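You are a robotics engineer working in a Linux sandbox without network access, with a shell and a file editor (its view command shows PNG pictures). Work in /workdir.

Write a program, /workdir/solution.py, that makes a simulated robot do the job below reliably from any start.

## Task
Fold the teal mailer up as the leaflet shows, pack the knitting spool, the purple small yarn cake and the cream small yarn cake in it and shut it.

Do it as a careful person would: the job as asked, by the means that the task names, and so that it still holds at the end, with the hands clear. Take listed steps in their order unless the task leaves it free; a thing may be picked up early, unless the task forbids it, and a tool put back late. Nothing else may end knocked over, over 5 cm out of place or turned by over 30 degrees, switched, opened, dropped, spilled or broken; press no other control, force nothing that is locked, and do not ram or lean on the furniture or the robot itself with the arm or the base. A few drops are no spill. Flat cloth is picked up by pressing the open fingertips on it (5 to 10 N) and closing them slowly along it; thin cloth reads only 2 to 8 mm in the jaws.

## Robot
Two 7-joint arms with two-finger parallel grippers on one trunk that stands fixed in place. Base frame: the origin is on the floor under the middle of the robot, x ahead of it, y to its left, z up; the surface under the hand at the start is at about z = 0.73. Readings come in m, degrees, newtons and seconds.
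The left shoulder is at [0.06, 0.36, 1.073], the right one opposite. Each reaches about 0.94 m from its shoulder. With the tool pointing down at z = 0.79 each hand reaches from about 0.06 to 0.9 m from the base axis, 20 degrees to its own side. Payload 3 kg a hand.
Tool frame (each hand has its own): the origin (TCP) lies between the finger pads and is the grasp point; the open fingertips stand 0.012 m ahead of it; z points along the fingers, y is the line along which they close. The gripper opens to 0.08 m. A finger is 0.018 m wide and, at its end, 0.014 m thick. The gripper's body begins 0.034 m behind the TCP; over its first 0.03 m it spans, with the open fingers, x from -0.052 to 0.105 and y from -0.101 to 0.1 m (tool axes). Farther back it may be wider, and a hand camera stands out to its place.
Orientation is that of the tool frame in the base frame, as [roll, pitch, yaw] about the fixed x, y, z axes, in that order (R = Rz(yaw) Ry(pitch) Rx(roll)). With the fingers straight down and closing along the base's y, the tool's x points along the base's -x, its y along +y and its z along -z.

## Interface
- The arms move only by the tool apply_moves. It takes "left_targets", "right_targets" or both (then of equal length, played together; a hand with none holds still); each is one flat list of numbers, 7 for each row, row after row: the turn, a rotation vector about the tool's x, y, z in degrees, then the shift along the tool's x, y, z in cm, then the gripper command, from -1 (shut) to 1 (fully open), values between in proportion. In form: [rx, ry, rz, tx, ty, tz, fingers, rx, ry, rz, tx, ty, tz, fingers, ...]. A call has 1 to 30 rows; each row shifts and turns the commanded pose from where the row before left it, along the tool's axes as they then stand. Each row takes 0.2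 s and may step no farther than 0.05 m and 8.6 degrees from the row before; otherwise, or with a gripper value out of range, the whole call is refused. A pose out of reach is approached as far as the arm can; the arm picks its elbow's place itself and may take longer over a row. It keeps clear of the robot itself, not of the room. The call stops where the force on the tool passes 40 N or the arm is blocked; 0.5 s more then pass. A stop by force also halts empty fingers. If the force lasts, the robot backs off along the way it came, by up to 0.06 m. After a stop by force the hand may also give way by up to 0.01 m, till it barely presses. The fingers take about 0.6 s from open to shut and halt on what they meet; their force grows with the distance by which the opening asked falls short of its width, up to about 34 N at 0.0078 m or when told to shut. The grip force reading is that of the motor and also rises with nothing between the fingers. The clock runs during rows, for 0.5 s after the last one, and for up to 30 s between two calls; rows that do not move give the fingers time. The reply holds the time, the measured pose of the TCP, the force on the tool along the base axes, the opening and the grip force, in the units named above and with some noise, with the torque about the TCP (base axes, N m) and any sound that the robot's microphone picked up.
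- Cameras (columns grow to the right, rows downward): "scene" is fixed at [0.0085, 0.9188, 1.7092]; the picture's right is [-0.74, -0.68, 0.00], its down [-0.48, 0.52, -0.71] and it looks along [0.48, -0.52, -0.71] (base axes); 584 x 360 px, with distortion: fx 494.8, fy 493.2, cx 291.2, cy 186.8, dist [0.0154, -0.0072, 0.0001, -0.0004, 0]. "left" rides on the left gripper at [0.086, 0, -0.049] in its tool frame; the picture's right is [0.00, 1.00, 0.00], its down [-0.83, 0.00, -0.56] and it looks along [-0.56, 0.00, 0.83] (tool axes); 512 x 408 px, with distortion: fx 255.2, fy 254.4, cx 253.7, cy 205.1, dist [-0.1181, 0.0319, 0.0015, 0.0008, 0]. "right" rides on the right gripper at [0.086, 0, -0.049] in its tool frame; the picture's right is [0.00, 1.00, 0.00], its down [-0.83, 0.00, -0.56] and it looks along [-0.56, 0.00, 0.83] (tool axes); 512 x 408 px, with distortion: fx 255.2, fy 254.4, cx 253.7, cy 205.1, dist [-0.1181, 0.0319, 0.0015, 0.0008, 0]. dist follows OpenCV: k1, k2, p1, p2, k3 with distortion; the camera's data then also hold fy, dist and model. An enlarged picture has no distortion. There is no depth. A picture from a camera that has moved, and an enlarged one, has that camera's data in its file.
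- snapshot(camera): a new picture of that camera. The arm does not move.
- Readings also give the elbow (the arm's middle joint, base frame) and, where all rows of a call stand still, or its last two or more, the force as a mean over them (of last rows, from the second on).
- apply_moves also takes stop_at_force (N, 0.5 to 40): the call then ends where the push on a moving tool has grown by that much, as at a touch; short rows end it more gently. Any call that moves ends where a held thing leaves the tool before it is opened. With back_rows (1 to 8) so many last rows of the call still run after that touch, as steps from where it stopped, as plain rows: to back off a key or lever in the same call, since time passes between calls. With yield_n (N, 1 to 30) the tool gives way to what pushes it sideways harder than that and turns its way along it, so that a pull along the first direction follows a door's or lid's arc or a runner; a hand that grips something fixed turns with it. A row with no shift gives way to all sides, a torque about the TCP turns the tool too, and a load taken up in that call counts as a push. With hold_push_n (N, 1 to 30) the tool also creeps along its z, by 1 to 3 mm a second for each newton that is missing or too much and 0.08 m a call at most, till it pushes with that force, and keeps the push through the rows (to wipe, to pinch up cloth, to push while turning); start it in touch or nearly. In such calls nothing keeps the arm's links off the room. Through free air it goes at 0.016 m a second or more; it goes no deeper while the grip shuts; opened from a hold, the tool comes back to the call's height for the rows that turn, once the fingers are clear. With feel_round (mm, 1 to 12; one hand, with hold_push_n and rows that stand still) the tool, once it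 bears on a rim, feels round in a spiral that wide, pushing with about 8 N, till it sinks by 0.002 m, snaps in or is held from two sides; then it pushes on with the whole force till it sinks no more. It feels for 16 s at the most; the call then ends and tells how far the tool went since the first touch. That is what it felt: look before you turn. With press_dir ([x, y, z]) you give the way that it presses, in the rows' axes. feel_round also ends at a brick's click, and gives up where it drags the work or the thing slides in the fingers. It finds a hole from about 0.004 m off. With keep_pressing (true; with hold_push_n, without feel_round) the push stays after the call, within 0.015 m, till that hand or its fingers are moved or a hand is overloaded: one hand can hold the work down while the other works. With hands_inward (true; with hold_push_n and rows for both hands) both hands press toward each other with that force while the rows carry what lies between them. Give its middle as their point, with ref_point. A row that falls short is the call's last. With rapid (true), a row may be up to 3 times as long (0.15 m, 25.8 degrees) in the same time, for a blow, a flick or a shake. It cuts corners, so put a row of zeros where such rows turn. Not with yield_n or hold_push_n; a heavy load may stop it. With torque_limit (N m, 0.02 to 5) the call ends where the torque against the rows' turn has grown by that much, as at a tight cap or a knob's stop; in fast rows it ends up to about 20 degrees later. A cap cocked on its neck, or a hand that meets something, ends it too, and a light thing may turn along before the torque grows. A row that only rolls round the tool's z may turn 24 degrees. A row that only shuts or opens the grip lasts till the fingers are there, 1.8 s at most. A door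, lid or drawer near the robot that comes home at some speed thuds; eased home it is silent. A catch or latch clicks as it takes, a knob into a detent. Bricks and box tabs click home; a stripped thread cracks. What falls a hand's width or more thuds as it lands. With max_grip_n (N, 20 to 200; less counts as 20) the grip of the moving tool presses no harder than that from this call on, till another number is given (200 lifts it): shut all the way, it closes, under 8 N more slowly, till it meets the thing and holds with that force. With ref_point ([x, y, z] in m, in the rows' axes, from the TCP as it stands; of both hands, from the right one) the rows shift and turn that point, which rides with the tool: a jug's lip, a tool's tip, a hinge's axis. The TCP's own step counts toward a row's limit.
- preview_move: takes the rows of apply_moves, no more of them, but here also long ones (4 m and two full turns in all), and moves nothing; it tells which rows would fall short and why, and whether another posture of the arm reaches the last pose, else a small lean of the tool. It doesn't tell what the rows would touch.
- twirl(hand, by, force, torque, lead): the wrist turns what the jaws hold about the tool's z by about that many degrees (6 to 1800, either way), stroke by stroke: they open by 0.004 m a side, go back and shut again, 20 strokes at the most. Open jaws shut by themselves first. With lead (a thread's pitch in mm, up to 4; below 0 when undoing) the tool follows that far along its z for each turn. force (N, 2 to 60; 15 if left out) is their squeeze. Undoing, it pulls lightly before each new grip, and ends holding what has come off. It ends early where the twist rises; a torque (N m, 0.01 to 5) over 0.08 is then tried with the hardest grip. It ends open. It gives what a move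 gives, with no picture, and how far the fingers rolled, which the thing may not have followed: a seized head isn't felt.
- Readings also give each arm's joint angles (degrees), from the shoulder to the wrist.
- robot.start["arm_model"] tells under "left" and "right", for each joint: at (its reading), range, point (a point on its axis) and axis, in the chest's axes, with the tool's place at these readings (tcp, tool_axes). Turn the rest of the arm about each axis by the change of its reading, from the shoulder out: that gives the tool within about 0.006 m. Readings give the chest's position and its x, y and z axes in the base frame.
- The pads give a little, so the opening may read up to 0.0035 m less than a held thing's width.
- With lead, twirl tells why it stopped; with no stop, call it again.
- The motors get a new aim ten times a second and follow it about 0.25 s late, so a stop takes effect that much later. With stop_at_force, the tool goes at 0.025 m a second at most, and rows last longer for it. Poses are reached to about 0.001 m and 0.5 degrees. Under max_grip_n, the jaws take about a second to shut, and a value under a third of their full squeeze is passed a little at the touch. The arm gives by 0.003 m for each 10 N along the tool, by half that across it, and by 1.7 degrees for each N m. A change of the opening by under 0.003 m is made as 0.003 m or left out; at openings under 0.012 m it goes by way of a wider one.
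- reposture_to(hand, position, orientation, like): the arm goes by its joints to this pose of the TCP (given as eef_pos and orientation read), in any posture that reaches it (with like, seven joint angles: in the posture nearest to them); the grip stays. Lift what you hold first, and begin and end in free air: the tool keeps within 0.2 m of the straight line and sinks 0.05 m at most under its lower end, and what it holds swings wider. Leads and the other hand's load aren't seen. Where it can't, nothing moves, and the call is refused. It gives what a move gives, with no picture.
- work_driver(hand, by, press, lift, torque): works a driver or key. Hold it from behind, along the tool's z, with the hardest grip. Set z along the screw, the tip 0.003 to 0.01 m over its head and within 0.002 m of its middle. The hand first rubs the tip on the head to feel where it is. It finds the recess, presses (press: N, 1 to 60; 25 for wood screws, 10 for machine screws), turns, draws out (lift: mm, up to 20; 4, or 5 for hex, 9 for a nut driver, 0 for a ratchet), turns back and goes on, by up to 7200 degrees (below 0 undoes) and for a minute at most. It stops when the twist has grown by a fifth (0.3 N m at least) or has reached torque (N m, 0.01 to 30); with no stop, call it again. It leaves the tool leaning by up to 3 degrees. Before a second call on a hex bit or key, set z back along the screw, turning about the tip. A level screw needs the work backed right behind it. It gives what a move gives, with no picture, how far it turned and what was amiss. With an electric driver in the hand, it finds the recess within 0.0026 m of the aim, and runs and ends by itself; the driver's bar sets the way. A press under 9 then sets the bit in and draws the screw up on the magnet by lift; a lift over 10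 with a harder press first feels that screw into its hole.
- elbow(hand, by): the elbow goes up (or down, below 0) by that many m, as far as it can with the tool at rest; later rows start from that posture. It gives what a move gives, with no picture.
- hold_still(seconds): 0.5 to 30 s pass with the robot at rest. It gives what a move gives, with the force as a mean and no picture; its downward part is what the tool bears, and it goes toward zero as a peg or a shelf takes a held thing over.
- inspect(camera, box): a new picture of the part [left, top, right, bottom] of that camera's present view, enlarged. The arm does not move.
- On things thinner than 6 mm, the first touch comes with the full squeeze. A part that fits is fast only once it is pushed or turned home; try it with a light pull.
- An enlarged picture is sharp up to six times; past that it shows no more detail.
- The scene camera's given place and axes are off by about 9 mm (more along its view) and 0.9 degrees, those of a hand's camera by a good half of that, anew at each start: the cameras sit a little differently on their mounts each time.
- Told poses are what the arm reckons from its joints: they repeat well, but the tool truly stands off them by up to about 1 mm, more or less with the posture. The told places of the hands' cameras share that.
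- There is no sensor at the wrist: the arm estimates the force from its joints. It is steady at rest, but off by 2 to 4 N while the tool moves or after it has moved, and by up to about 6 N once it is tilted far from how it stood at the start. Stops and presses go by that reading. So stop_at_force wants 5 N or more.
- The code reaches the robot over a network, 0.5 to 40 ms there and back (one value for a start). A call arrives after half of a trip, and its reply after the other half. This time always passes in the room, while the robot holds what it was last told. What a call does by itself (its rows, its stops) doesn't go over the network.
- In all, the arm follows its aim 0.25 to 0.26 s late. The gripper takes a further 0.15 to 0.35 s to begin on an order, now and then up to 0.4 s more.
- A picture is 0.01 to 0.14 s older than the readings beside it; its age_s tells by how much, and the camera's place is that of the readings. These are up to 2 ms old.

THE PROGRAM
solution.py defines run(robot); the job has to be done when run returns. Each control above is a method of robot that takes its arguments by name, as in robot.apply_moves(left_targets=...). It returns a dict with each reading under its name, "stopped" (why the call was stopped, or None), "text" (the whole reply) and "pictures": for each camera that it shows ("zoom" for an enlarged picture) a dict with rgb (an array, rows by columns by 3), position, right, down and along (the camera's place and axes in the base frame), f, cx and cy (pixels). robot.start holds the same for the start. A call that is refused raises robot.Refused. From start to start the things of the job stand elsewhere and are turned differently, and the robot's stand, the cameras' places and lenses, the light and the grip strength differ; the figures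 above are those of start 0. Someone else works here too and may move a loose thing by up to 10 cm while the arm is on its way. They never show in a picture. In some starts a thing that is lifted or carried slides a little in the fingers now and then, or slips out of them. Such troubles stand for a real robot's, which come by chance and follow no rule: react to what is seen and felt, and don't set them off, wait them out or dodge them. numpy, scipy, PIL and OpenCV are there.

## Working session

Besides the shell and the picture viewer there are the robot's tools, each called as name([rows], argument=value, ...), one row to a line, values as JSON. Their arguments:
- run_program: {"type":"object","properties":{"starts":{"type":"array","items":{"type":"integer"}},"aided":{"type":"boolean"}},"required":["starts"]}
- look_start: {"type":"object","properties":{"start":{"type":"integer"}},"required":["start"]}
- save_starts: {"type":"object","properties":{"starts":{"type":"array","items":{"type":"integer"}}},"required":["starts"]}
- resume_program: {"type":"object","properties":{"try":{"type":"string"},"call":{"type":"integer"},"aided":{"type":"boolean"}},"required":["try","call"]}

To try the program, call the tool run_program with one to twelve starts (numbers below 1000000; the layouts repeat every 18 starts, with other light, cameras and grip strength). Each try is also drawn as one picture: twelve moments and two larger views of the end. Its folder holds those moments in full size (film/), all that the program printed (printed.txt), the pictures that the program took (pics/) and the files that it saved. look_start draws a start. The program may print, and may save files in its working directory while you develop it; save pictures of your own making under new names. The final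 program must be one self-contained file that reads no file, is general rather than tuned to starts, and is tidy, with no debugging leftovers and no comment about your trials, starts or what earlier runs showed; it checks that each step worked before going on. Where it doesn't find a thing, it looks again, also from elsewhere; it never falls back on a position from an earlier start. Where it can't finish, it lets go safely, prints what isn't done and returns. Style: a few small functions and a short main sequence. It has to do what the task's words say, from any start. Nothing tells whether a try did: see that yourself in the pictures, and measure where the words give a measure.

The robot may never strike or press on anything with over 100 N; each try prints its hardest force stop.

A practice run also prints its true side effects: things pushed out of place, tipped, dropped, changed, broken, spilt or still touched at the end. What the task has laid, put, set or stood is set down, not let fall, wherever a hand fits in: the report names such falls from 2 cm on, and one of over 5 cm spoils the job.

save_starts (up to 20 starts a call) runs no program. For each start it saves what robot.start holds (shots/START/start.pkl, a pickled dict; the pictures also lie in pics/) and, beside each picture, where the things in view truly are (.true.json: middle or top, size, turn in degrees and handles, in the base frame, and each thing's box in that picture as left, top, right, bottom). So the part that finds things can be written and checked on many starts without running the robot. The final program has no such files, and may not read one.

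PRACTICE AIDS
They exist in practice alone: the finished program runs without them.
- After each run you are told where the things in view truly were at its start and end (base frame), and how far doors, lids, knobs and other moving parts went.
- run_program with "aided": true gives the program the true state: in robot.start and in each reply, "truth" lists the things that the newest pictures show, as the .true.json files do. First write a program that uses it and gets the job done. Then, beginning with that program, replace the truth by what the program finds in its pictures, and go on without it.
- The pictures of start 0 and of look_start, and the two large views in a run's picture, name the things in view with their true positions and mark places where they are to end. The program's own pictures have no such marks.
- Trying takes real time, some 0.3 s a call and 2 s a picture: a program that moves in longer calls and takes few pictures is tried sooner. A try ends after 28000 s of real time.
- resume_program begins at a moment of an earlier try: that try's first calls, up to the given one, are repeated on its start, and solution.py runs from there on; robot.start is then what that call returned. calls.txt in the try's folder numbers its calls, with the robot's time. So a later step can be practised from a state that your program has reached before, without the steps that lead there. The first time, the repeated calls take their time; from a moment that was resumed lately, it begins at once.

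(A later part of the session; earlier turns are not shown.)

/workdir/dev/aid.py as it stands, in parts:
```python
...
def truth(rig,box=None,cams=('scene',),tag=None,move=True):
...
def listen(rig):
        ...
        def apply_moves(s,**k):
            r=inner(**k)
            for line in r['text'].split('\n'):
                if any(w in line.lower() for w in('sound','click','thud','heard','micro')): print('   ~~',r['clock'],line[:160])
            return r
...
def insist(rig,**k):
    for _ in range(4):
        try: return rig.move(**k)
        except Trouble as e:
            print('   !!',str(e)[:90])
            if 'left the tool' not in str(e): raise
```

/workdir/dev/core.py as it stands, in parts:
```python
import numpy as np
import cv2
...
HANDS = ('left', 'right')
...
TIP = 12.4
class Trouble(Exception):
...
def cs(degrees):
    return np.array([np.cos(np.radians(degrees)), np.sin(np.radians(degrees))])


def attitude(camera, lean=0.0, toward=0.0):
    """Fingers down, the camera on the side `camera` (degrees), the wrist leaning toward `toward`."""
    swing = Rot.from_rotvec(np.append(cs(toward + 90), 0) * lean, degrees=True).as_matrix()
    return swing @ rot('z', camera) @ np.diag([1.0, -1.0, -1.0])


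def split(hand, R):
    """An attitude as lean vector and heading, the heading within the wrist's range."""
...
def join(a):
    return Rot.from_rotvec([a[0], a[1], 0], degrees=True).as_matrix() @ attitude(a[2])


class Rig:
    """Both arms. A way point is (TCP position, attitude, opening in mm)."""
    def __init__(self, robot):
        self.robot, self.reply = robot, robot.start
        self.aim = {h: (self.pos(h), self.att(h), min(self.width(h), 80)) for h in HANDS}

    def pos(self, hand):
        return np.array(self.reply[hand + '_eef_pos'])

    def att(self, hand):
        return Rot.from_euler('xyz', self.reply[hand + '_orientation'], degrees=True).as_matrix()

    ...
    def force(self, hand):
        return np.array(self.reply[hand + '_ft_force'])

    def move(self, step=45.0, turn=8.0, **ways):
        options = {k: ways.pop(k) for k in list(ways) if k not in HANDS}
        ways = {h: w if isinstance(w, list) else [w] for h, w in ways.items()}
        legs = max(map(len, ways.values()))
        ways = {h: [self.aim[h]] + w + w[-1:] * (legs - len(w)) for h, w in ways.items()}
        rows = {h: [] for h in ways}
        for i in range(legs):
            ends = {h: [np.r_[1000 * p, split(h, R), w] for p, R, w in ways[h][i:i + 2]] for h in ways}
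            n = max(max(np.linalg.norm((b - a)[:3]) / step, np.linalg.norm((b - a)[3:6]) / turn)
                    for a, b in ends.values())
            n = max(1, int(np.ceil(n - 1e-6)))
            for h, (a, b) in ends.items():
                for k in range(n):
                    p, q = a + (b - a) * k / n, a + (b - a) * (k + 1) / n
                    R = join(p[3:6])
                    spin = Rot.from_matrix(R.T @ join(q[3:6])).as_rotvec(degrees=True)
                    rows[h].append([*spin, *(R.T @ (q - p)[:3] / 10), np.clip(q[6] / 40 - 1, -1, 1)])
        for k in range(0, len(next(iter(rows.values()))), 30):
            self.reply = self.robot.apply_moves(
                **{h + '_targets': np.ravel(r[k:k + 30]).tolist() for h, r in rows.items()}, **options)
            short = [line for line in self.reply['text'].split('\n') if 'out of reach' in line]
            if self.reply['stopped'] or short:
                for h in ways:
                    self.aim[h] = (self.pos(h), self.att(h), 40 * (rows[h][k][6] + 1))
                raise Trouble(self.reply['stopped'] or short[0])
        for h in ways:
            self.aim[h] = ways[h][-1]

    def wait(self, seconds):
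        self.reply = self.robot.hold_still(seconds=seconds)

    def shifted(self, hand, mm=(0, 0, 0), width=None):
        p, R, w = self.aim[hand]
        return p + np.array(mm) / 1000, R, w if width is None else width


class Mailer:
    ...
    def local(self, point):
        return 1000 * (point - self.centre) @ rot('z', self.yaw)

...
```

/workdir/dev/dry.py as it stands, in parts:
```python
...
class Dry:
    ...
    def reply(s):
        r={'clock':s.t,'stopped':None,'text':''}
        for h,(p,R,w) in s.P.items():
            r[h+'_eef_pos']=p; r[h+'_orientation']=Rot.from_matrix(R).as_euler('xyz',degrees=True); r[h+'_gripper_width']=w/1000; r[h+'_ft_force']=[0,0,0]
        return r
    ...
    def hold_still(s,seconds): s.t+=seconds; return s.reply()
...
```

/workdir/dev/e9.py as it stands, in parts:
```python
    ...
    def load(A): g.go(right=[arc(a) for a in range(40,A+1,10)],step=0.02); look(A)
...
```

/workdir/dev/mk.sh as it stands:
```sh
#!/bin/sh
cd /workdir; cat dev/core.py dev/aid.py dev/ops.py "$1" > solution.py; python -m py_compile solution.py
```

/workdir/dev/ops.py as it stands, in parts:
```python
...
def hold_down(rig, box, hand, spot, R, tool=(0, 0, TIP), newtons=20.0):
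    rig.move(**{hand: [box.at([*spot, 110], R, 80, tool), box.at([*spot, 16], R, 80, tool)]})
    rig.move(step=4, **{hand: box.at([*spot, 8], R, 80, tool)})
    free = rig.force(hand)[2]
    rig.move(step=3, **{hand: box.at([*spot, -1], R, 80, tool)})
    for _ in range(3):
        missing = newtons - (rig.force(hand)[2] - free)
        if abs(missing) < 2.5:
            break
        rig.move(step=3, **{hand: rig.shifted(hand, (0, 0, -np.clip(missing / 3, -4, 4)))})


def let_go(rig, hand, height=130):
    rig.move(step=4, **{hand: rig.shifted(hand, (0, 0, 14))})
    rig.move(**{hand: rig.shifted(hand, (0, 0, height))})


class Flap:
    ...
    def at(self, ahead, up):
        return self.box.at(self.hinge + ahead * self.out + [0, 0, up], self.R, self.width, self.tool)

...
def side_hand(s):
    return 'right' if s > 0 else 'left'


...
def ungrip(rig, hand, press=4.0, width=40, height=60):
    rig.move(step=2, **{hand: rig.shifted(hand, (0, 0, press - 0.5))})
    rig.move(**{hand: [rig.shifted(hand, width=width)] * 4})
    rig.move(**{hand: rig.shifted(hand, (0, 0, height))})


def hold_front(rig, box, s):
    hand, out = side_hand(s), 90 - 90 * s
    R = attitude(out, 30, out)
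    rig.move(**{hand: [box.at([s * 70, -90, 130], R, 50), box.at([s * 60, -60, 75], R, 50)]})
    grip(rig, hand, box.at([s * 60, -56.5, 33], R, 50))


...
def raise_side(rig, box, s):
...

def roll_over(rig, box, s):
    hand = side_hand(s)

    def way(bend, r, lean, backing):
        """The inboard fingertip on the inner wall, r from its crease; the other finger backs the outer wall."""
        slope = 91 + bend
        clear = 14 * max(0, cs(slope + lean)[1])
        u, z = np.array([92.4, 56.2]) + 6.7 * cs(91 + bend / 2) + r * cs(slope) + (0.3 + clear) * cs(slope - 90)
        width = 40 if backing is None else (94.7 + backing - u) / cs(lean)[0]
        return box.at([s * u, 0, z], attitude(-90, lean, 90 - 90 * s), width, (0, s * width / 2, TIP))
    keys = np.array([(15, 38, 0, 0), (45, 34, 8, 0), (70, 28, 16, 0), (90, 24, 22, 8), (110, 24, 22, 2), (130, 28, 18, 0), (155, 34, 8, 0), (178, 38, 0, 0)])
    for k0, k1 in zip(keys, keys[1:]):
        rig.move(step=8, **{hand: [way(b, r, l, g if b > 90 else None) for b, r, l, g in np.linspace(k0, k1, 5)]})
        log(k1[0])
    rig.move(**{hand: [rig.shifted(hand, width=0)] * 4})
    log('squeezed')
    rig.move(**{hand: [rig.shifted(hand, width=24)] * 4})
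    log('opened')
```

resume_program(try="runs/030_start0", call=175, aided=true)

```text
start 0: the program ran to its end; ended at 263 s after 37 calls; force stops 0; side effects: kit box front is still touched; picture: runs/032_start0/film.png
truly, at the start (base frame, m): teal mailer middle [0.548, 0.198, 0.731], turned -66.0 degrees; knitting spool middle [0.736, -0.217, 0.751], turned 124.0 degrees; teal mailer inside top [0.552, 0.2, 0.733], turned -66.0 degrees; small yarn cake middle [0.661, -0.253, 0.753], turned -56.0 degrees; small yarn cake middle [0.604, -0.321, 0.753], turned -16.0 degrees; wooden tray middle [0.668, -0.263, 0.737], turned 124.0 degrees; teal mailer back wall middle [0.625, 0.233, 0.731], turned to -0.0 degrees (shut 90.0, open 0.0); teal mailer lid middle [0.7, 0.266, 0.731], turned to -0.0 degrees (shut 90.0, open 0.0); teal mailer left back ear middle [0.577, 0.337, 0.731], turned to 0.0 degrees (shut 90.0, open 0.0); teal mailer left lid wing middle [0.66, 0.36, 0.731], turned to 0.0 degrees (shut 90.0, open 0.0); teal mailer left outer wall middle [0.499, 0.309, 0.731], turned to -0.0 degrees (shut 90.0, open 0.0); teal mailer right back ear middle [0.67, 0.127, 0.731], turned to 0.0 degrees (shut 90.0, open 0.0); teal mailer right lid wing middle [0.743, 0.173, 0.731], turned to 0.0 degrees (shut 90.0, open 0.0); teal mailer left wall top middle [0.486, 0.337, 0.731], turned to 0.0 degrees (shut 90.0, open 0.0); teal mailer tuck flap middle [0.772, 0.298, 0.731], turned to -0.0 degrees (shut 90.0, open 0.0); teal mailer right outer wall middle [0.597, 0.088, 0.731], turned to -0.0 degrees (shut 90.0, open 0.0)
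truly, at the end (base frame, m): teal mailer middle [0.464, 0.259, 0.732], turned -90.0 degrees; knitting spool middle [0.736, -0.217, 0.751], turned 124.0 degrees; teal mailer inside top [0.468, 0.259, 0.733], turned -90.0 degrees; teal mailer right front ear middle [0.432, 0.166, 0.758], turned to 84.5 degrees (shut 90.0, open 0.0); teal mailer front wall middle [0.407, 0.259, 0.759], turned to 89.9 degrees (shut 90.0, open 0.0); teal mailer left inner wall middle [0.463, 0.361, 0.791], turned to 69.6 degrees (shut 90.0, open 0.0); teal mailer right outer wall middle [0.464, 0.138, 0.732], turned to 0.9 degrees (shut 90.0, open 0.0); teal mailer left wall top middle [0.463, 0.386, 0.778], turned to 38.5 degrees (shut 90.0, open 0.0); teal mailer left lid wing middle [0.553, 0.361, 0.836], turned to 0.8 degrees (shut 90.0, open 0.0); teal mailer right back ear middle [0.501, 0.165, 0.761], turned to 80.3 degrees (shut 90.0, open 0.0); teal mailer left front ear middle [0.432, 0.35, 0.758], turned to 86.6 degrees (shut 90.0, open 0.0); teal mailer left outer wall middle [0.463, 0.369, 0.753], turned to 51.6 degrees (shut 90.0, open 0.0); teal mailer right wall top middle [0.465, 0.107, 0.732], turned to 0.0 degrees (shut 90.0, open 0.0); teal mailer lid middle [0.553, 0.259, 0.835], turned to -16.5 degrees (shut 90.0, open 0.0); teal mailer back wall middle [0.525, 0.259, 0.759], turned to 80.7 degrees (shut 90.0, open 0.0); teal mailer right inner wall middle [0.465, 0.077, 0.733], turned to 0.1 degrees (shut 90.0, open 0.0)
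truly, parts that move: teal mailer back wall turns from 90 (shut) to 0 (open) degrees: -0 at the start, -0 to 82 on the way, 80.7 at the end; teal mailer lid turns from 90 (shut) to 0 (open) degrees: -0 at the start, -16.5 to -0 on the way, -16.5 at the end; teal mailer left back ear turns from 90 (shut) to 0 (open) degrees: 0 at the start, 0 to 0 on the way, 0 at the end; teal mailer left lid wing turns from 90 (shut) to 0 (open) degrees: 0 at the start, 0 to 0.8 on the way, 0.8 at the end; teal mailer left outer wall turns from 90 (shut) to 0 (open) degrees: -0 at the start, -0 to 90.4 on the way, 51.6 at the end; teal mailer right back ear turns from 90 (shut) to 0 (open) degrees: 0 at the start, 0 to 80.3 on the way, 80.3 at the end; teal mailer right lid wing turns from 90 (shut) to 0 (open) degrees: 0 at the start, 0 to 0 on the way, 0 at the end; teal mailer left wall top turns from 90 (shut) to 0 (open) degrees: 0 at the start, 0 to 63.3 on the way, 38.5 at the end
 F [ 1.7 -1.7 14.9] [0.9 1.7 6.9] w 11.5 2.9
      tip [-89.5  -0.2  23.5] 11.7
>> 10 t 250.8 ([0.464, 0.259, 0.731], -90.0, 0) bw=81.1 lwt=63.3 F [ 2.7 -0.   7.1] [2.1 1.2 8.5] w 10.8 2.9
      tip [-90.2   0.2  20.9] 5.4
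   !! stopped in row 1 (left hand): the held thing left the tool; the commanded pose is now the 
>> 0 t 253.1 ([0.465, 0.258, 0.734], -90.0, 1) liw=117.7 lwt=61.9 F [-3.1 -0.8 -3.1] [2.2 1.2 0.5] w 9.0 2.9
      tip [-90.4  -0.6  19.2] 33.9
>> 1 t 253.9 ([0.465, 0.257, 0.732], -90.0, 0)  F [-4.5  0.6 -0.2] [3.6 0.2 0. ] w 9.0 2.9
      tip [-89.5   0.4  17. ] 34.3
>> 2 t 254.7 ([0.465, 0.258, 0.732], -90.0, 0)  F [-3.2 -1.   2.6] [ 3.   2.  -1.1] w 9.0 2.9
      tip [-89.7   0.   16.3] 34.4
>> 3 t 255.5 ([0.465, 0.258, 0.732], -90.0, 0)  F [-2.7 -2.5 10.1] [ 3.   2.7 -1.2] w 9.0 2.9
      tip [-89.9   0.   16.2] 34.3
>> 4 t 256.3 ([0.465, 0.258, 0.732], -90.0, 0)  F [-2.4 -3.6 18.1] [ 2.2  3.1 -1.6] w 9.0 2.9
      tip [-89.9   0.2  16.2] 33.9
>> 5 t 257.1 ([0.465, 0.258, 0.732], -90.0, 0) bw=82.0 F [-4.1 -3.4 22.6] [ 1.3  3.9 -2.9] w 9.0 2.9
      tip [-89.9   0.2  16.2] 33.9
>> 6 t 257.9 ([0.465, 0.258, 0.732], -90.0, 0)  F [-3.7 -3.9 29.4] [ 1.5  3.7 -2.1] w 9.0 2.9
      tip [-89.9   0.2  16.1] 34.3
clock: 257.9
left_eef_pos: [0.4642, 0.3479, 0.7585]
left_orientation: [-179.8, 0.0, 179.9]
left_ft_force: [-3.9, 3.7, 29.4]
left_ft_torque: [-0.12, 0.27, 0.03]
left_gripper_width: 0.009
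left_grasp_force: 34.3
left_joint angles: [48.9, 28.9, -35.3, 146.7, 61.9, 18.7, -43.6]
left_elbow: [0.2349, 0.232, 1.317]
right_eef_pos: [0.4079, 0.1925, 0.7741]
right_orientation: [-179.9, 30.0, -90.0]
right_ft_force: [3.7, -1.5, -2.1]
right_ft_torque: [-0.05, -0.09, 0.01]
right_gripper_width: 0.0029
right_grasp_force: 33.8
right_joint angles: [82.9, 45.3, -25.4, 107.7, 91.5, 28.0, -105.0]
right_elbow: [0.129, -0.09, 1.242]
left joints allow a turn about the tool's z of: [120.0, -150.0]
chest position: [-0.0003, -0.0004, 1.073]
chest axes: [[1.0, 0.0, 0.0004], [0.0, 1.0, 0.0003], [-0.0004, -0.0003, 1.0]]
>> up t 259.2 ([0.464, 0.258, 0.732], -90.0, 0)  F [-6.1  0.6 -0.6] [ 4.3  1.3 -0.8] w 9.0 2.9
      tip [-90.1  -0.2  16.6] 34.5
>> 30 t 261.0 ([0.464, 0.259, 0.732], -90.0, 0) liw=103.9 low=88.9 lwt=58.4 F [0.  0.8 0.4] [-0.8  1.7 -0.5] w 30.2 2.9
      tip [-89.    0.5  17.7] 0.5
>> off t 262.6 ([0.464, 0.259, 0.732], -90.0, 0) bw=80.7 lfe=86.6 liw=69.6 low=51.6 lwt=38.5 F [-0.2 -1.7  0.7] [ 0.6  1.6 -0.1] w 30.0 2.9
      tip [-89.6  -0.6 117. ] 0.1
```

```bash
cd /workdir; cat > dev/r1.py <<'E'
def run(robot):
    global log
    rig=Rig(robot); listen(rig); B=box=truth(rig,tag='start')
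    def log(tag,move=False):
        truth(rig,B,cams=('scene','left'),tag=tag,move=move); print('      tip',B.local(rig.pos('left')+rig.att('left')[:,2]*0.0124), round(rig.reply['left_grasp_force'],1))
    rig.aim['right']=rig.shifted('right',width=0)
    log('now')
    s=-1
    def way(z,w): return box.at([s*(94.7-w/2),0,z],attitude(-90),w)
    insist(rig,step=3,turn=2,left=way(20,20)); log('20')
    for z in (17,14,11,8,6):
        insist(rig,step=3,left=way(z,20)); log(z)
        if rig.force('left')[2]>18: break
    insist(rig,left=[way(z,w) for w in (17,13,0,0,0)]); log('shut')
    insist(rig,left=[way(z,30)]*4); log('30')
    rig.move(left=rig.shifted('left',(0,0,100))); log('off')
E
dev/mk.sh dev/r1.py
```

```text
(no output)
```

resume_program(try="runs/030_start0", call=172, aided=true)

```text
start 0: the program ran to its end; ended at 260 s after 31 calls; force stops 0; side effects: kit box front is still touched; picture: runs/033_start0/film.png
truly, at the start (base frame, m): teal mailer middle [0.548, 0.198, 0.731], turned -66.0 degrees; knitting spool middle [0.736, -0.217, 0.751], turned 124.0 degrees; teal mailer inside top [0.552, 0.2, 0.733], turned -66.0 degrees; small yarn cake middle [0.661, -0.253, 0.753], turned -56.0 degrees; small yarn cake middle [0.604, -0.321, 0.753], turned -16.0 degrees; wooden tray middle [0.668, -0.263, 0.737], turned 124.0 degrees; teal mailer back wall middle [0.625, 0.233, 0.731], turned to -0.0 degrees (shut 90.0, open 0.0); teal mailer lid middle [0.7, 0.266, 0.731], turned to -0.0 degrees (shut 90.0, open 0.0); teal mailer left back ear middle [0.577, 0.337, 0.731], turned to 0.0 degrees (shut 90.0, open 0.0); teal mailer left lid wing middle [0.66, 0.36, 0.731], turned to 0.0 degrees (shut 90.0, open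 0.0); teal mailer left outer wall middle [0.499, 0.309, 0.731], turned to -0.0 degrees (shut 90.0, open 0.0); teal mailer right back ear middle [0.67, 0.127, 0.731], turned to 0.0 degrees (shut 90.0, open 0.0); teal mailer right lid wing middle [0.743, 0.173, 0.731], turned to 0.0 degrees (shut 90.0, open 0.0); teal mailer left wall top middle [0.486, 0.337, 0.731], turned to 0.0 degrees (shut 90.0, open 0.0); teal mailer tuck flap middle [0.772, 0.298, 0.731], turned to -0.0 degrees (shut 90.0, open 0.0); teal mailer right outer wall middle [0.597, 0.088, 0.731], turned to -0.0 degrees (shut 90.0, open 0.0)
truly, at the end (base frame, m): teal mailer middle [0.465, 0.262, 0.739], turned -90.0 degrees; knitting spool middle [0.736, -0.217, 0.751], turned 124.0 degrees; teal mailer inside top [0.469, 0.262, 0.741], turned -90.0 degrees; small yarn cake middle [0.604, -0.321, 0.753], turned -16.0 degrees; teal mailer right front ear middle [0.433, 0.168, 0.758], turned to 84.5 degrees (shut 90.0, open 0.0); teal mailer left inner wall middle [0.464, 0.36, 0.809], turned to 63.2 degrees (shut 90.0, open 0.0); teal mailer front wall middle [0.408, 0.259, 0.766], turned to 89.7 degrees (shut 90.0, open 0.0); teal mailer left wall top middle [0.464, 0.385, 0.796], turned to 38.5 degrees (shut 90.0, open 0.0); teal mailer left front ear middle [0.432, 0.351, 0.773], turned to 86.4 degrees (shut 90.0, open 0.0); teal mailer left outer wall middle [0.464, 0.37, 0.769], turned to 51.3 degrees (shut 90.0, open 0.0); teal mailer right outer wall middle [0.465, 0.141, 0.731], turned to 4.6 degrees (shut 90.0, open 0.0); teal mailer left lid wing middle [0.557, 0.356, 0.851], turned to 0.8 degrees (shut 90.0, open 0.0); teal mailer right back ear middle [0.503, 0.166, 0.762], turned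 to 80.3 degrees (shut 90.0, open 0.0); teal mailer right wall top middle [0.465, 0.11, 0.732], turned to 0.0 degrees (shut 90.0, open 0.0); teal mailer lid middle [0.558, 0.254, 0.841], turned to -16.7 degrees (shut 90.0, open 0.0); teal mailer back wall middle [0.527, 0.26, 0.766], turned to 78.8 degrees (shut 90.0, open 0.0)
truly, parts that move: teal mailer back wall turns from 90 (shut) to 0 (open) degrees: -0 at the start, -0 to 82.5 on the way, 78.8 at the end; teal mailer lid turns from 90 (shut) to 0 (open) degrees: -0 at the start, -16.7 to -0 on the way, -16.7 at the end; teal mailer left back ear turns from 90 (shut) to 0 (open) degrees: 0 at the start, 0 to 91.7 on the way, 89.1 at the end; teal mailer left lid wing turns from 90 (shut) to 0 (open) degrees: 0 at the start, 0 to 0.9 on the way, 0.8 at the end; teal mailer left outer wall turns from 90 (shut) to 0 (open) degrees: -0 at the start, -0 to 90.5 on the way, 51.3 at the end; teal mailer right back ear turns from 90 (shut) to 0 (open) degrees: 0 at the start, 0 to 80.3 on the way, 80.3 at the end; teal mailer right lid wing turns from 90 (shut) to 0 (open) degrees: 0 at the start, 0 to 1.1 on the way, 1.1 at the end; teal mailer left wall top turns from 90 (shut) to 0 (open) degrees: 0 at the start, 0 to 76.6 on the way, 38.5 at the end
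>> start t 247.2 ([0.464, 0.258, 0.731], -90.0, 0) bw=79.2 fw=89.8 lbe=89.1 lfe=89.4 liw=94.1 low=88.5 lwt=61.0 lid=-16.5 rbe=80.3 rfe=84.5 tf=-1.4 F [ 1.1 -0.   6.8] [1.1 1.4 7.2] w 23.8 2.9
>> now t 247.2 ([0.464, 0.258, 0.731], -90.0, 0)  F [ 1.1 -0.   6.8] [1.1 1.4 7.2] w 23.8 2.9
      tip [-84.1  -0.3  26.8] 2.5
   !! stopped in row 5 (left hand): the held thing left the tool; the commanded pose is now the 
>> 20 t 250.5 ([0.464, 0.258, 0.732], -90.0, 0) bw=80.3 liw=105.4 lwt=59.0 F [-3.   0.7  0. ] [ 3.2 -0.1  0. ] w 19.9 2.9
      tip [-84.8   0.   20.4] 4.1
>> 17 t 251.3 ([0.464, 0.258, 0.732], -90.0, 0) low=89.5 F [-4.1 -1.6  2.1] [ 3.   0.1 -0.8] w 19.5 2.9
      tip [-85.1   0.2  18.9] 2.3
>> 14 t 252.1 ([0.464, 0.258, 0.732], -90.0, 0) liw=107.1 F [-3.5 -0.8  3.1] [ 2.9 -0.2 -1. ] w 19.6 2.9
      tip [-85.1   1.   15.2] 2.8
>> 11 t 252.8 ([0.464, 0.258, 0.732], -90.0, 0) lwt=60.0 F [-2.7 -2.1  8.6] [ 2.7  0.4 -1.2] w 19.7 2.9
      tip [-84.6   1.   14.7] 2.9
>> 8 t 253.6 ([0.464, 0.258, 0.732], -90.0, 0) liw=103.9 lwt=62.7 F [-3.  -3.4 15.7] [ 2.7  0.5 -1. ] w 19.7 2.9
      tip [-84.7   1.2  14.4] 3.8
>> 6 t 254.4 ([0.464, 0.258, 0.732], -90.0, 0) bw=81.4 liw=98.6 lwt=68.6 F [-3.5 -5.  21.6] [ 2.9  1.1 -1.6] w 19.9 2.9
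      tip [-85.4   1.5  14. ] 3.4
>> shut t 256.5 ([0.464, 0.259, 0.732], -90.0, 0) liw=107.8 lwt=69.8 F [ 8.4 -4.7 22.4] [-2.6  4.6 -0.1] w 11.1 2.9
      tip [-90.7   1.7  13.5] 24.3
>> 30 t 257.9 ([0.465, 0.256, 0.731], -90.0, 0) bw=82.5 liw=108.8 low=90.5 F [-13.5  -2.8  22.3] [ 6.1  0.4 -0.3] w 29.8 2.9
      tip [-83.2   1.7  13.5] 0.0
>> off t 259.6 ([0.465, 0.262, 0.739], -90.0, 5) bw=78.8 lfe=86.4 liw=63.2 low=51.3 lwt=38.5 row=4.6 F [-1.2  0.3 -0.5] [2.1 2.8 2.3] w 29.8 2.9
      tip [-78.5   0.6 105.8] 0.1
```

```bash
cd /workdir; python - <<'E'
s=open('dev/ops.py').read()
a=s.index('def roll_over')
s=s[:a]+'''def rolling(box, s, bend, r, lean, backing):
    """The inboard fingertip on the inner wall, r from its crease; the other finger backs the outer wall."""
    slope = 91 + bend
    clear = 14 * max(0, cs(slope + lean)[1])
    u, z = np.array([92.4, 56.2]) + 6.7 * cs(91 + bend / 2) + r * cs(slope) + (0.3 + clear) * cs(slope - 90)
    width = 40 if bend <= 90 else (94.7 + backing - u) / cs(lean)[0]
    return box.at([s * u, 0, z], attitude(-90, lean, 90 - 90 * s), width, (0, s * width / 2, TIP))


def roll_over(rig, box, s):
    hand = side_hand(s)
    keys = np.array([(15, 38, 0, 0), (45, 34, 8, 0), (70, 28, 16, 0), (90, 24, 22, 8), (110, 24, 22, 2), (130, 28, 18, 0), (155, 34, 8, 0)])
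    for k0, k1 in zip(keys, keys[1:]):
        rig.move(step=8, **{hand: [rolling(box, s, *k) for k in np.linspace(k0, k1, 5)]})
        log(k1[0])
'''
open('dev/ops.py','w').write(s)
E
cat > dev/r1.py <<'E'
def run(robot):
    global log
    rig=Rig(robot); listen(rig); B=box=truth(rig,tag='start')
    B.centre[:2]=(0.464,0.259); B.yaw=-90
    def log(tag,move=False):
        truth(rig,B,cams=('scene','left'),tag=tag,move=move); print('      tip',B.local(rig.pos('left')+rig.att('left')[:,2]*0.0124), round(rig.reply['left_grasp_force'],1))
    rig.aim['right']=rig.shifted('right',width=0)
    s=-1; rig.aim['left']=rolling(B,s,155,34,8,0)
    def way(z,w,u=None): return box.at([s*(u or 94.7-w/2),0,z],attitude(-90),w)
    insist(rig,step=3,turn=2,left=[way(20,20),way(17,15)]); log('15')
    z=12; insist(rig,step=3,left=way(z,15)); log(z)
    insist(rig,left=[way(z,w,90) for w in (12,0,0,0,0,0,0)]); log('shut')
    for z in (9,6,4):
        insist(rig,step=3,left=way(z,0,90)); log(z)
        if rig.force('left')[2]>26: break
    for t in (3,6): rig.wait(t); log('wait')
    insist(rig,left=[way(z,13,89)]*6); log('13')
    rig.wait(4); log('wait')
    insist(rig,left=[way(z,0,90)]*6); log('shut')
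    insist(rig,left=[way(z,20,90)]*6); log('20')
    insist(rig,left=way(20,20,90)); log('up')
E
dev/mk.sh dev/r1.py
```

```text
(no output)
```

resume_program(try="runs/030_start0", call=172, aided=true)

```text
start 0: the program ran to its end; ended at 277 s after 40 calls; force stops 0; side effects: kit box front is still touched; picture: runs/034_start0/film.png
truly, at the start (base frame, m): teal mailer middle [0.548, 0.198, 0.731], turned -66.0 degrees; knitting spool middle [0.736, -0.217, 0.751], turned 124.0 degrees; teal mailer inside top [0.552, 0.2, 0.733], turned -66.0 degrees; small yarn cake middle [0.661, -0.253, 0.753], turned -56.0 degrees; small yarn cake middle [0.604, -0.321, 0.753], turned -16.0 degrees; wooden tray middle [0.668, -0.263, 0.737], turned 124.0 degrees; teal mailer back wall middle [0.625, 0.233, 0.731], turned to -0.0 degrees (shut 90.0, open 0.0); teal mailer lid middle [0.7, 0.266, 0.731], turned to -0.0 degrees (shut 90.0, open 0.0); teal mailer left back ear middle [0.577, 0.337, 0.731], turned to 0.0 degrees (shut 90.0, open 0.0); teal mailer left lid wing middle [0.66, 0.36, 0.731], turned to 0.0 degrees (shut 90.0, open 0.0); teal mailer left outer wall middle [0.499, 0.309, 0.731], turned to -0.0 degrees (shut 90.0, open 0.0); teal mailer right back ear middle [0.67, 0.127, 0.731], turned to 0.0 degrees (shut 90.0, open 0.0); teal mailer right lid wing middle [0.743, 0.173, 0.731], turned to 0.0 degrees (shut 90.0, open 0.0); teal mailer left wall top middle [0.486, 0.337, 0.731], turned to 0.0 degrees (shut 90.0, open 0.0); teal mailer tuck flap middle [0.772, 0.298, 0.731], turned to -0.0 degrees (shut 90.0, open 0.0); teal mailer right outer wall middle [0.597, 0.088, 0.731], turned to -0.0 degrees (shut 90.0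, open 0.0)
truly, at the end (base frame, m): teal mailer middle [0.464, 0.259, 0.732], turned -90.0 degrees; knitting spool middle [0.736, -0.217, 0.751], turned 124.0 degrees; teal mailer inside top [0.468, 0.259, 0.733], turned -90.0 degrees; teal mailer left inner wall middle [0.463, 0.346, 0.76], turned to 89.7 degrees (shut 90.0, open 0.0); teal mailer left outer wall middle [0.463, 0.353, 0.759], turned to 89.5 degrees (shut 90.0, open 0.0); teal mailer left wall top middle [0.463, 0.35, 0.787], turned to 89.6 degrees (shut 90.0, open 0.0); teal mailer left front ear middle [0.432, 0.349, 0.758], turned to 89.5 degrees (shut 90.0, open 0.0); teal mailer right front ear middle [0.433, 0.167, 0.758], turned to 84.5 degrees (shut 90.0, open 0.0); teal mailer front wall middle [0.407, 0.259, 0.759], turned to 90.0 degrees (shut 90.0, open 0.0); teal mailer right outer wall middle [0.465, 0.138, 0.732], turned to 0.9 degrees (shut 90.0, open 0.0); teal mailer right back ear middle [0.498, 0.165, 0.759], turned to 80.3 degrees (shut 90.0, open 0.0); teal mailer back wall middle [0.522, 0.26, 0.759], turned to 87.8 degrees (shut 90.0, open 0.0); teal mailer left lid wing middle [0.54, 0.362, 0.84], turned to 0.8 degrees (shut 90.0, open 0.0); teal mailer right wall top middle [0.465, 0.107, 0.732], turned to 0.0 degrees (shut 90.0, open 0.0); teal mailer lid middle [0.54, 0.26, 0.839], turned to -16.5 degrees (shut 90.0, open 0.0); teal mailer tuck flap middle [0.566, 0.26, 0.913], turned to -1.4 degrees (shut 90.0, open 0.0)
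truly, parts that move: teal mailer back wall turns from 90 (shut) to 0 (open) degrees: -0 at the start, -0 to 87.8 on the way, 87.8 at the end; teal mailer lid turns from 90 (shut) to 0 (open) degrees: -0 at the start, -16.5 to -0 on the way, -16.5 at the end; teal mailer left back ear turns from 90 (shut) to 0 (open) degrees: 0 at the start, 0 to 0 on the way, 0 at the end; teal mailer left lid wing turns from 90 (shut) to 0 (open) degrees: 0 at the start, 0 to 0.8 on the way, 0.8 at the end; teal mailer left outer wall turns from 90 (shut) to 0 (open) degrees: -0 at the start, -0 to 90.4 on the way, 89.5 at the end; teal mailer right back ear turns from 90 (shut) to 0 (open) degrees: 0 at the start, 0 to 80.3 on the way, 80.3 at the end; teal mailer right lid wing turns from 90 (shut) to 0 (open) degrees: 0 at the start, 0 to 1.1 on the way, 1.1 at the end; teal mailer left wall top turns from 90 (shut) to 0 (open) degrees: 0 at the start, 0 to 90.9 on the way, 89.6 at the end
>> start t 247.2 ([0.464, 0.258, 0.731], -90.0, 0) bw=79.2 fw=89.8 lfe=89.4 liw=94.1 low=88.5 lwt=61.0 lid=-16.5 rbe=80.3 rfe=84.5 rlw=1.1 F [ 1.1 -0.   6.8] [1.1 1.4 7.2] w 23.8 2.9
>> 15 t 249.5 ([0.464, 0.259, 0.731], -90.0, 0) bw=80.2 liw=109.8 low=89.4 lwt=59.3 tf=-1.4 F [ 3.4 -1.1  6.3] [1.  1.8 5.4] w 16.5 2.9
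      tip [-87.   -0.5  19.6] 4.1
>> 12 t 250.5 ([0.464, 0.259, 0.731], -90.0, 0) liw=110.9 F [0.8 0.5 7.4] [2.  1.5 4. ] w 16.4 2.9
      tip [-87.1  -0.8  14.9] 4.5
>> shut t 252.7 ([0.464, 0.259, 0.731], -90.0, 0) bw=81.6 liw=119.7 low=90.4 F [-0.1  0.5  6.9] [1.  0.6 5.8] w 9.0 2.9
      tip [-90.1  -0.8  14.8] 33.9
>> 9 t 253.5 ([0.464, 0.259, 0.731], -90.0, 0)  F [ 0.7 -2.4 17.7] [0.3 1.5 4.8] w 9.0 2.9
      tip [-90.1  -0.8  14.7] 34.1
>> 6 t 254.3 ([0.464, 0.259, 0.731], -90.0, 0) lwt=60.3 F [ 0.9 -5.3 24.7] [0.4 1.7 4.3] w 9.0 2.9
      tip [-90.1  -0.7  14.7] 33.7
>> 4 t 255.1 ([0.464, 0.259, 0.731], -90.0, 0) liw=118.8 F [ 0.7 -6.  32.6] [-0.3  2.3  4. ] w 9.0 2.9
      tip [-90.2  -0.7  14.6] 34.1
>> wait t 258.7 ([0.464, 0.259, 0.731], -90.0, 0) liw=115.0 lwt=64.8 F [ 0.5 -5.7 26.5] [1. 1. 6.] w 9.1 2.9
      tip [-90.1  -0.5  14. ] 33.9
>> wait t 265.2 ([0.464, 0.259, 0.731], -90.0, 0) bw=82.8 liw=108.9 lwt=71.2 F [ 0.1 -5.2 30.4] [-1.7  3.   2.5] w 9.2 2.9
      tip [-90.2  -0.3  13.5] 33.8
   ~~ 267.0 heard: click, click
>> 13 t 267.0 ([0.464, 0.259, 0.731], -90.0, 0) bw=87.6 liw=91.2 lwt=89.3 F [-0.1 -4.1 22.2] [-0.6  1.8  4.5] w 13.2 2.9
      tip [-89.4   0.1  11.6] 0.1
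>> wait t 271.6 ([0.464, 0.259, 0.731], -90.0, 0)  F [-0.2 -3.  20.4] [0.8 0.9 5.6] w 13.2 2.9
      tip [-89.5   0.2  11.6] 0.1
>> shut t 273.4 ([0.464, 0.259, 0.731], -90.0, 0) liw=89.6 lwt=90.9 F [-2.2 -4.6 18.9] [0.8 1.4 4.8] w 9.4 2.9
      tip [-90.1  -0.   11.4] 33.9
>> 20 t 276.0 ([0.464, 0.259, 0.732], -90.0, 0) low=89.5 lwt=89.6 F [ 1.2 -0.  -1. ] [1.8 0.4 5.4] w 20.4 2.9
      tip [-90.2  -0.2  11.6] 0.1
>> up t 276.8 ([0.464, 0.259, 0.732], -90.0, 0)  F [-0.6 -0.5 -1.3] [0.6 0.8 5.5] w 20.4 2.9
      tip [-90.6  -0.5  20.3] 0.0
```

```bash
cd /workdir; python - <<'E'
s=open('dev/core.py').read()
a=s.index('    def move('); b=s.index('    def shifted')
s=s[:a]+'''    def take(self, reply):
        self.reply = reply
        self.clicks += sum(line.count('click') for line in reply['text'].split('\\n') if line.startswith('heard'))

    def plan(self, ways, step, turn):
        """For each hand the way points cut into rows, and for each row the leg that it is on."""
        ways = {h: [self.aim[h]] + w for h, w in ways.items()}
        rows, legs = {h: [] for h in ways}, []
        for i in range(len(next(iter(ways.values()))) - 1):
            ends = {h: [np.r_[1000 * p, split(h, R), w] for p, R, w in ways[h][i:i + 2]] for h in ways}
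            n = max(max(np.linalg.norm((b - a)[:3]) / step, np.linalg.norm((b - a)[3:6]) / turn)
                    for a, b in ends.values())
            n = max(1, int(np.ceil(n - 1e-6)))
            legs += [i] * n
            for h, (a, b) in ends.items():
                for k in range(n):
                    p, q = a + (b - a) * k / n, a + (b - a) * (k + 1) / n
                    R = join(p[3:6])
                    spin = Rot.from_matrix(R.T @ join(q[3:6])).as_rotvec(degrees=True)
                    rows[h].append([*spin, *(R.T @ (q - p)[:3] / 10), np.clip(q[6] / 40 - 1, -1, 1)])
        return rows, legs

    def move(self, step=45.0, turn=8.0, loose=0, **ways):
        """Go through the way points; `loose` times the move goes on after card has slid off a finger."""
        options = {k: ways.pop(k) for k in list(ways) if k not in HANDS}
        ways = {h: w if isinstance(w, list) else [w] for h, w in ways.items()}
        ways = {h: w + w[-1:] * (max(map(len, ways.values())) - len(w)) for h, w in ways.items()}
        rows, legs = self.plan(ways, step, turn)
        for k in range(0, len(legs), 30):
            self.take(self.robot.apply_moves(
                **{h + '_targets': np.ravel(r[k:k + 30]).tolist() for h, r in rows.items()}, **options))
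            short = [line for line in self.reply['text'].split('\\n') if 'out of reach' in line]
            why = self.reply['stopped'] or (short and short[0])
            if why:
                row = re.search(r'row (\\d+)', why)
                row = min(k + int(row[1]) - 1 if row else k, len(legs) - 1)
                for h in ways:
                    self.aim[h] = (self.pos(h), self.att(h), 40 * (rows[h][row][6] + 1))
                if loose and 'left the tool' in why:
                    return self.move(step, turn, loose - 1, **{h: w[legs[row]:] for h, w in ways.items()}, **options)
                raise Trouble(why)
        for h in ways:
            self.aim[h] = ways[h][-1]

    def wait(self, seconds):
        self.take(self.robot.hold_still(seconds=seconds))

    def press(self, hand, newtons, free):
        """Go down or up till the hand bears on what is under it with that force."""
        for _ in range(4):
            missing = newtons - (self.force(hand)[2] - free)
            if abs(missing) < 2.5:
                break
            self.move(step=3, loose=3, **{hand: self.shifted(hand, (0, 0, -np.clip(missing / 3.5, -4, 4)))})

'''+s[b:]
s=s.replace("self.robot, self.reply = robot, robot.start","self.robot, self.reply, self.clicks = robot, robot.start, 0").replace('import numpy as np','import re\n\nimport numpy as np')
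open('dev/core.py','w').write(s)
s=open('dev/ops.py').read()
a=s.index("    for _ in range(3):\n        missing"); b=s.index('def let_go')
s=s[:a]+"    rig.press(hand, newtons, free)\n\n\n"+s[b:]
s=s.replace("box.at([s * 70, -90, 130], R, 50), box.at([s * 60, -60, 75], R, 50)","box.at([s * 66, -90, 130], R, 50), box.at([s * 56, -60, 75], R, 50)").replace("box.at([s * 60, -56.5, 33], R, 50)","box.at([s * 56, -56.5, 35], R, 50)")
s=s.replace("rig.move(step=8, **{hand: [rolling(","rig.move(step=8, loose=3, **{hand: [rolling(").replace("        log(k1[0])\n","    log('rolled')\n")
s+='''

def latch(rig, box, s):
    """Press the ridge with the palm while the jaws squeeze and ease, till the tabs click."""
    hand, R, clicks = side_hand(s), attitude(-90), rig.clicks
    free = rig.force(hand)[2] - 6
    rig.move(step=3, turn=2, loose=3, **{hand: [box.at([s * u, 0, z], R, w) for u, z, w in ((85, 20, 20), (87.5, 17, 15), (89.5, 13, 14))]})
    log('straddled')
    rig.press(hand, 26, free)
    log('pressed')
    for _ in range(4):
        if rig.clicks >= clicks + 2:
            break
        rig.move(loose=3, **{hand: [rig.shifted(hand, width=0)] * 8})
        log('shut')
        rig.move(loose=3, **{hand: [rig.shifted(hand, width=14)] * 8})
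        log('eased')
        rig.press(hand, 28, free)
    rig.move(step=4, loose=3, **{hand: [rig.shifted(hand, width=24)] * 3 + [box.at([s * 90, 0, 20], R, 24)]})
    rig.move(**{hand: box.at([s * 90, 0, 90], R, 24)})
    log('off', True)
'''
open('dev/ops.py','w').write(s)
E
cat > dev/r1.py <<'E'
def run(robot):
    global log
    rig=Rig(robot); listen(rig); B=box=truth(rig,tag='start')
    def log(tag,move=False): truth(rig,B,cams=('scene','right'),tag=tag,move=move)
    rig.aim['right']=rig.shifted('right',width=0)
    rig.move(left=rig.shifted('left',(0,0,80)))
    ungrip(rig,'right',press=2)
    rig.move(right=B.at([210,0,150],attitude(0),80),left=B.at([-170,-40,170],attitude(180),80))
    rig.move(right=B.at([230,0,120],attitude(-90),40)); log('swap',True)
    hold_front(rig,B,-1); log('held',True)
    raise_side(rig,B,1); roll_over(rig,B,1); latch(rig,B,1)
    ungrip(rig,'left')
    rig.move(right=B.at([250,0,200],attitude(-90),80),left=B.at([-200,-40,200],attitude(180),80)); log('end',True)
E
dev/mk.sh dev/r1.py; tail -4 runs/034_start0/calls.txt
```

```text
209 276.1 s snapshot
210 276.8 s apply_moves
211 276.8 s snapshot
212 276.9 s snapshot
```

resume_program(try="runs/034_start0", call=210, aided=true)

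```text
start 0: the program ran to its end; ended at 342 s after 69 calls; force stops 0; side effects: none; picture: runs/035_start0/film.png
truly, at the start (base frame, m): teal mailer middle [0.548, 0.198, 0.731], turned -66.0 degrees; knitting spool middle [0.736, -0.217, 0.751], turned 124.0 degrees; teal mailer inside top [0.552, 0.2, 0.733], turned -66.0 degrees; small yarn cake middle [0.661, -0.253, 0.753], turned -56.0 degrees; small yarn cake middle [0.604, -0.321, 0.753], turned -16.0 degrees; wooden tray middle [0.668, -0.263, 0.737], turned 124.0 degrees; teal mailer back wall middle [0.625, 0.233, 0.731], turned to -0.0 degrees (shut 90.0, open 0.0); teal mailer lid middle [0.7, 0.266, 0.731], turned to -0.0 degrees (shut 90.0, open 0.0); teal mailer left back ear middle [0.577, 0.337, 0.731], turned to 0.0 degrees (shut 90.0, open 0.0); teal mailer left lid wing middle [0.66, 0.36, 0.731], turned to 0.0 degrees (shut 90.0, open 0.0); teal mailer left outer wall middle [0.499, 0.309, 0.731], turned to -0.0 degrees (shut 90.0, open 0.0); teal mailer right back ear middle [0.67, 0.127, 0.731], turned to 0.0 degrees (shut 90.0, open 0.0); teal mailer right lid wing middle [0.743, 0.173, 0.731], turned to 0.0 degrees (shut 90.0, open 0.0); teal mailer left wall top middle [0.486, 0.337, 0.731], turned to 0.0 degrees (shut 90.0, open 0.0); teal mailer tuck flap middle [0.772, 0.298, 0.731], turned to -0.0 degrees (shut 90.0, open 0.0); teal mailer right outer wall middle [0.597, 0.088, 0.731], turned to -0.0 degrees (shut 90.0, open 0.0)
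truly, at the end (base frame, m): teal mailer middle [0.464, 0.261, 0.731], turned -90.0 degrees; knitting spool middle [0.736, -0.217, 0.751], turned 124.0 degrees; teal mailer inside top [0.468, 0.261, 0.733], turned -90.0 degrees; small yarn cake middle [0.661, -0.253, 0.753], turned -56.0 degrees; small yarn cake middle [0.604, -0.321, 0.753], turned -16.0 degrees; teal mailer right lid wing middle [0.538, 0.16, 0.84], turned to 1.1 degrees (shut 90.0, open 0.0); teal mailer left wall top middle [0.464, 0.352, 0.787], turned to 89.5 degrees (shut 90.0, open 0.0); teal mailer left front ear middle [0.432, 0.351, 0.758], turned to 89.5 degrees (shut 90.0, open 0.0); teal mailer left outer wall middle [0.464, 0.355, 0.759], turned to 89.5 degrees (shut 90.0, open 0.0); teal mailer left inner wall middle [0.464, 0.348, 0.76], turned to 89.7 degrees (shut 90.0, open 0.0); teal mailer right wall top middle [0.464, 0.171, 0.787], turned to 89.7 degrees (shut 90.0, open 0.0); teal mailer right outer wall middle [0.464, 0.168, 0.759], turned to 89.5 degrees (shut 90.0, open 0.0); teal mailer tuck flap middle [0.561, 0.262, 0.914], turned to -1.3 degrees (shut 90.0, open 0.0); teal mailer right inner wall middle [0.464, 0.175, 0.76], turned to 89.6 degrees (shut 90.0, open 0.0); teal mailer right front ear middle [0.433, 0.171, 0.758], turned to 89.5 degrees (shut 90.0, open 0.0); teal mailer right back ear middle [0.496, 0.171, 0.758], turned to 89.5 degrees (shut 90.0, open 0.0)
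truly, parts that move: teal mailer back wall turns from 90 (shut) to 0 (open) degrees: -0 at the start, -0 to 89.2 on the way, 89.2 at the end; teal mailer lid turns from 90 (shut) to 0 (open) degrees: -0 at the start, -16.5 to -0 on the way, -16.4 at the end; teal mailer left back ear turns from 90 (shut) to 0 (open) degrees: 0 at the start, 0 to 89.5 on the way, 89.5 at the end; teal mailer left lid wing turns from 90 (shut) to 0 (open) degrees: 0 at the start, 0 to 0.8 on the way, 0.8 at the end; teal mailer left outer wall turns from 90 (shut) to 0 (open) degrees: -0 at the start, -0 to 90.4 on the way, 89.5 at the end; teal mailer right back ear turns from 90 (shut) to 0 (open) degrees: 0 at the start, 0 to 90.1 on the way, 89.5 at the end; teal mailer right lid wing turns from 90 (shut) to 0 (open) degrees: 0 at the start, 0 to 1.1 on the way, 1.1 at the end; teal mailer left wall top turns from 90 (shut) to 0 (open) degrees: 0 at the start, 0 to 90.9 on the way, 89.5 at the end
>> start t 276.8 ([0.464, 0.259, 0.731], -89.4, 0) bw=87.8 fw=90.0 lfe=89.5 liw=89.7 low=89.5 lwt=89.6 lid=-16.5 rbe=80.3 rfe=84.5 F [-0.6 -0.5 -1.3] [0.6 0.8 5.5] w 20.4 2.9
>> swap t 288.4 ([0.463, 0.259, 0.731], -89.4, 0) rlw=1.1 F [-2.  -0.7  0. ] [-0.9  2.1  0.2] w 79.9 39.9
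>> held t 294.2 ([0.463, 0.259, 0.732], -90.0, 0)  F [-0.2 -1.2 14.4] [0.6 0.5 0.5] w 2.9 39.9
>> tipped t 296.3 ([0.463, 0.259, 0.739], -90.0, 4)  F [-0.7 -1.  -0.8] [-0.9 -0.5  0.1] w 2.9 39.9
>> touch t 298.1 ([0.463, 0.264, 0.736], -90.0, 2) riw=5.1 row=1.4 rwt=5.2 F [-6.5 -1.9  0.5] [5.1 2.2 0.7] w 2.9 39.1
>> down t 299.4 ([0.463, 0.263, 0.731], -90.0, 0) riw=9.4 rwt=9.4 F [-10.8  -4.3  13.7] [8.2 0.2 5.9] w 2.9 39.1
>> up t 303.6 ([0.464, 0.262, 0.732], -90.0, 0) lbe=89.5 rbe=89.3 rfe=89.4 riw=5.0 row=88.3 rwt=16.8 F [-5.4 -1.7 13. ] [ 0.   0.7 -0.3] w 2.9 39.8
>> rolled t 313.3 ([0.464, 0.261, 0.732], -90.0, 0) riw=61.2 rwt=98.4 F [-5.1 -1.4 14.2] [-2.4  1.   1.9] w 2.9 23.5
>> straddled t 315.5 ([0.463, 0.26, 0.731], -90.0, 0) riw=68.5 rwt=93.2 F [-3.3  1.1 12.2] [-8.1 -3.6 21.6] w 2.9 20.3
>> pressed t 315.5 ([0.463, 0.26, 0.731], -90.0, 0)  F [-3.3  1.1 12.2] [-8.1 -3.6 21.6] w 2.9 20.3
>> shut t 317.8 ([0.463, 0.26, 0.731], -90.0, 0) riw=73.6 rwt=89.7 F [-3.2  1.3 11.8] [-6.1 -4.2 22.5] w 2.9 19.2
>> eased t 321.8 ([0.464, 0.261, 0.732], -90.0, 0) riw=108.9 row=89.8 rwt=69.5 F [-0.1  0.8  0.3] [-1.6 -0.3  0.7] w 2.9 13.6
>> shut t 327.6 ([0.464, 0.262, 0.732], -90.0, 0) riw=107.3 rwt=72.9 F [-1.3  3.2 -0.5] [ 0.8 -2.1 21.3] w 2.9 9.2
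>> eased t 330.7 ([0.464, 0.261, 0.732], -90.0, 0) riw=103.7 rwt=75.3 F [-1.8  0.1 -1.4] [0.5 0.5 0.2] w 2.9 14.1
   ~~ 331.7 heard: click, click
>> off t 335.9 ([0.464, 0.261, 0.732], -90.0, 0) bw=89.2 riw=89.6 rwt=89.7 F [-2.5  0.3 -0.5] [-0.5  0.7  0.8] w 2.9 24.2
>> end t 341.5 ([0.464, 0.261, 0.731], -90.0, 0) tf=-1.3 F [-1.4 -0.9 -0.1] [-0.2  0.8  1. ] w 79.9 79.9
```

```bash
cd /workdir; tail -5 runs/035_start0/calls.txt; python - <<'E'
import json,glob,pickle,cv2,numpy as np
t=json.load(open('shots/0/pics/000_right.true.json')); t=t['things'] if isinstance(t,dict) else t
for e in t:
    if 'mailer' not in e['name']: print(e)
ims=[]
for k in (0,2,5,7,11,13):
    S=pickle.load(open(f'shots/{k}/start.pkl','rb')); ims.append(cv2.resize(S['pictures']['right']['rgb'][:,:,::-1],(426,340)))
cv2.imwrite('v/a.png',np.vstack([np.hstack(ims[:3]),np.hstack(ims[3:])]))
E
```

```text
275 338.6 s apply_moves
276 339.6 s apply_moves
277 341.5 s apply_moves
278 341.5 s snapshot
279 341.5 s snapshot
{'name': 'knitting spool', 'centre': [0.736, -0.217, 0.751], 'size': [0.092, 0.034, 0.034], 'yaw': 124.0, 'tilt': 0, 'foot_top_z': [0.734, 0.768], 'box': [249, 248, 306, 285]}
{'name': 'small yarn cake', 'centre': [0.661, -0.253, 0.753], 'size': [0.054, 0.054, 0.038], 'yaw': -56.0, 'tilt': 0, 'foot_top_z': [0.734, 0.772], 'box': [235, 209, 275, 249]}
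{'name': 'small yarn cake', 'centre': [0.604, -0.321, 0.753], 'size': [0.054, 0.054, 0.038], 'yaw': -16.0, 'tilt': 0, 'foot_top_z': [0.734, 0.772], 'box': [180, 172, 224, 216]}
{'name': 'wooden tray', 'centre': [0.668, -0.263, 0.737], 'size': [0.15, 0.26, 0.014], 'yaw': 124.0, 'tilt': 0, 'foot_top_z': [0.73, 0.744], 'box': [151, 127, 330, 291]}
```

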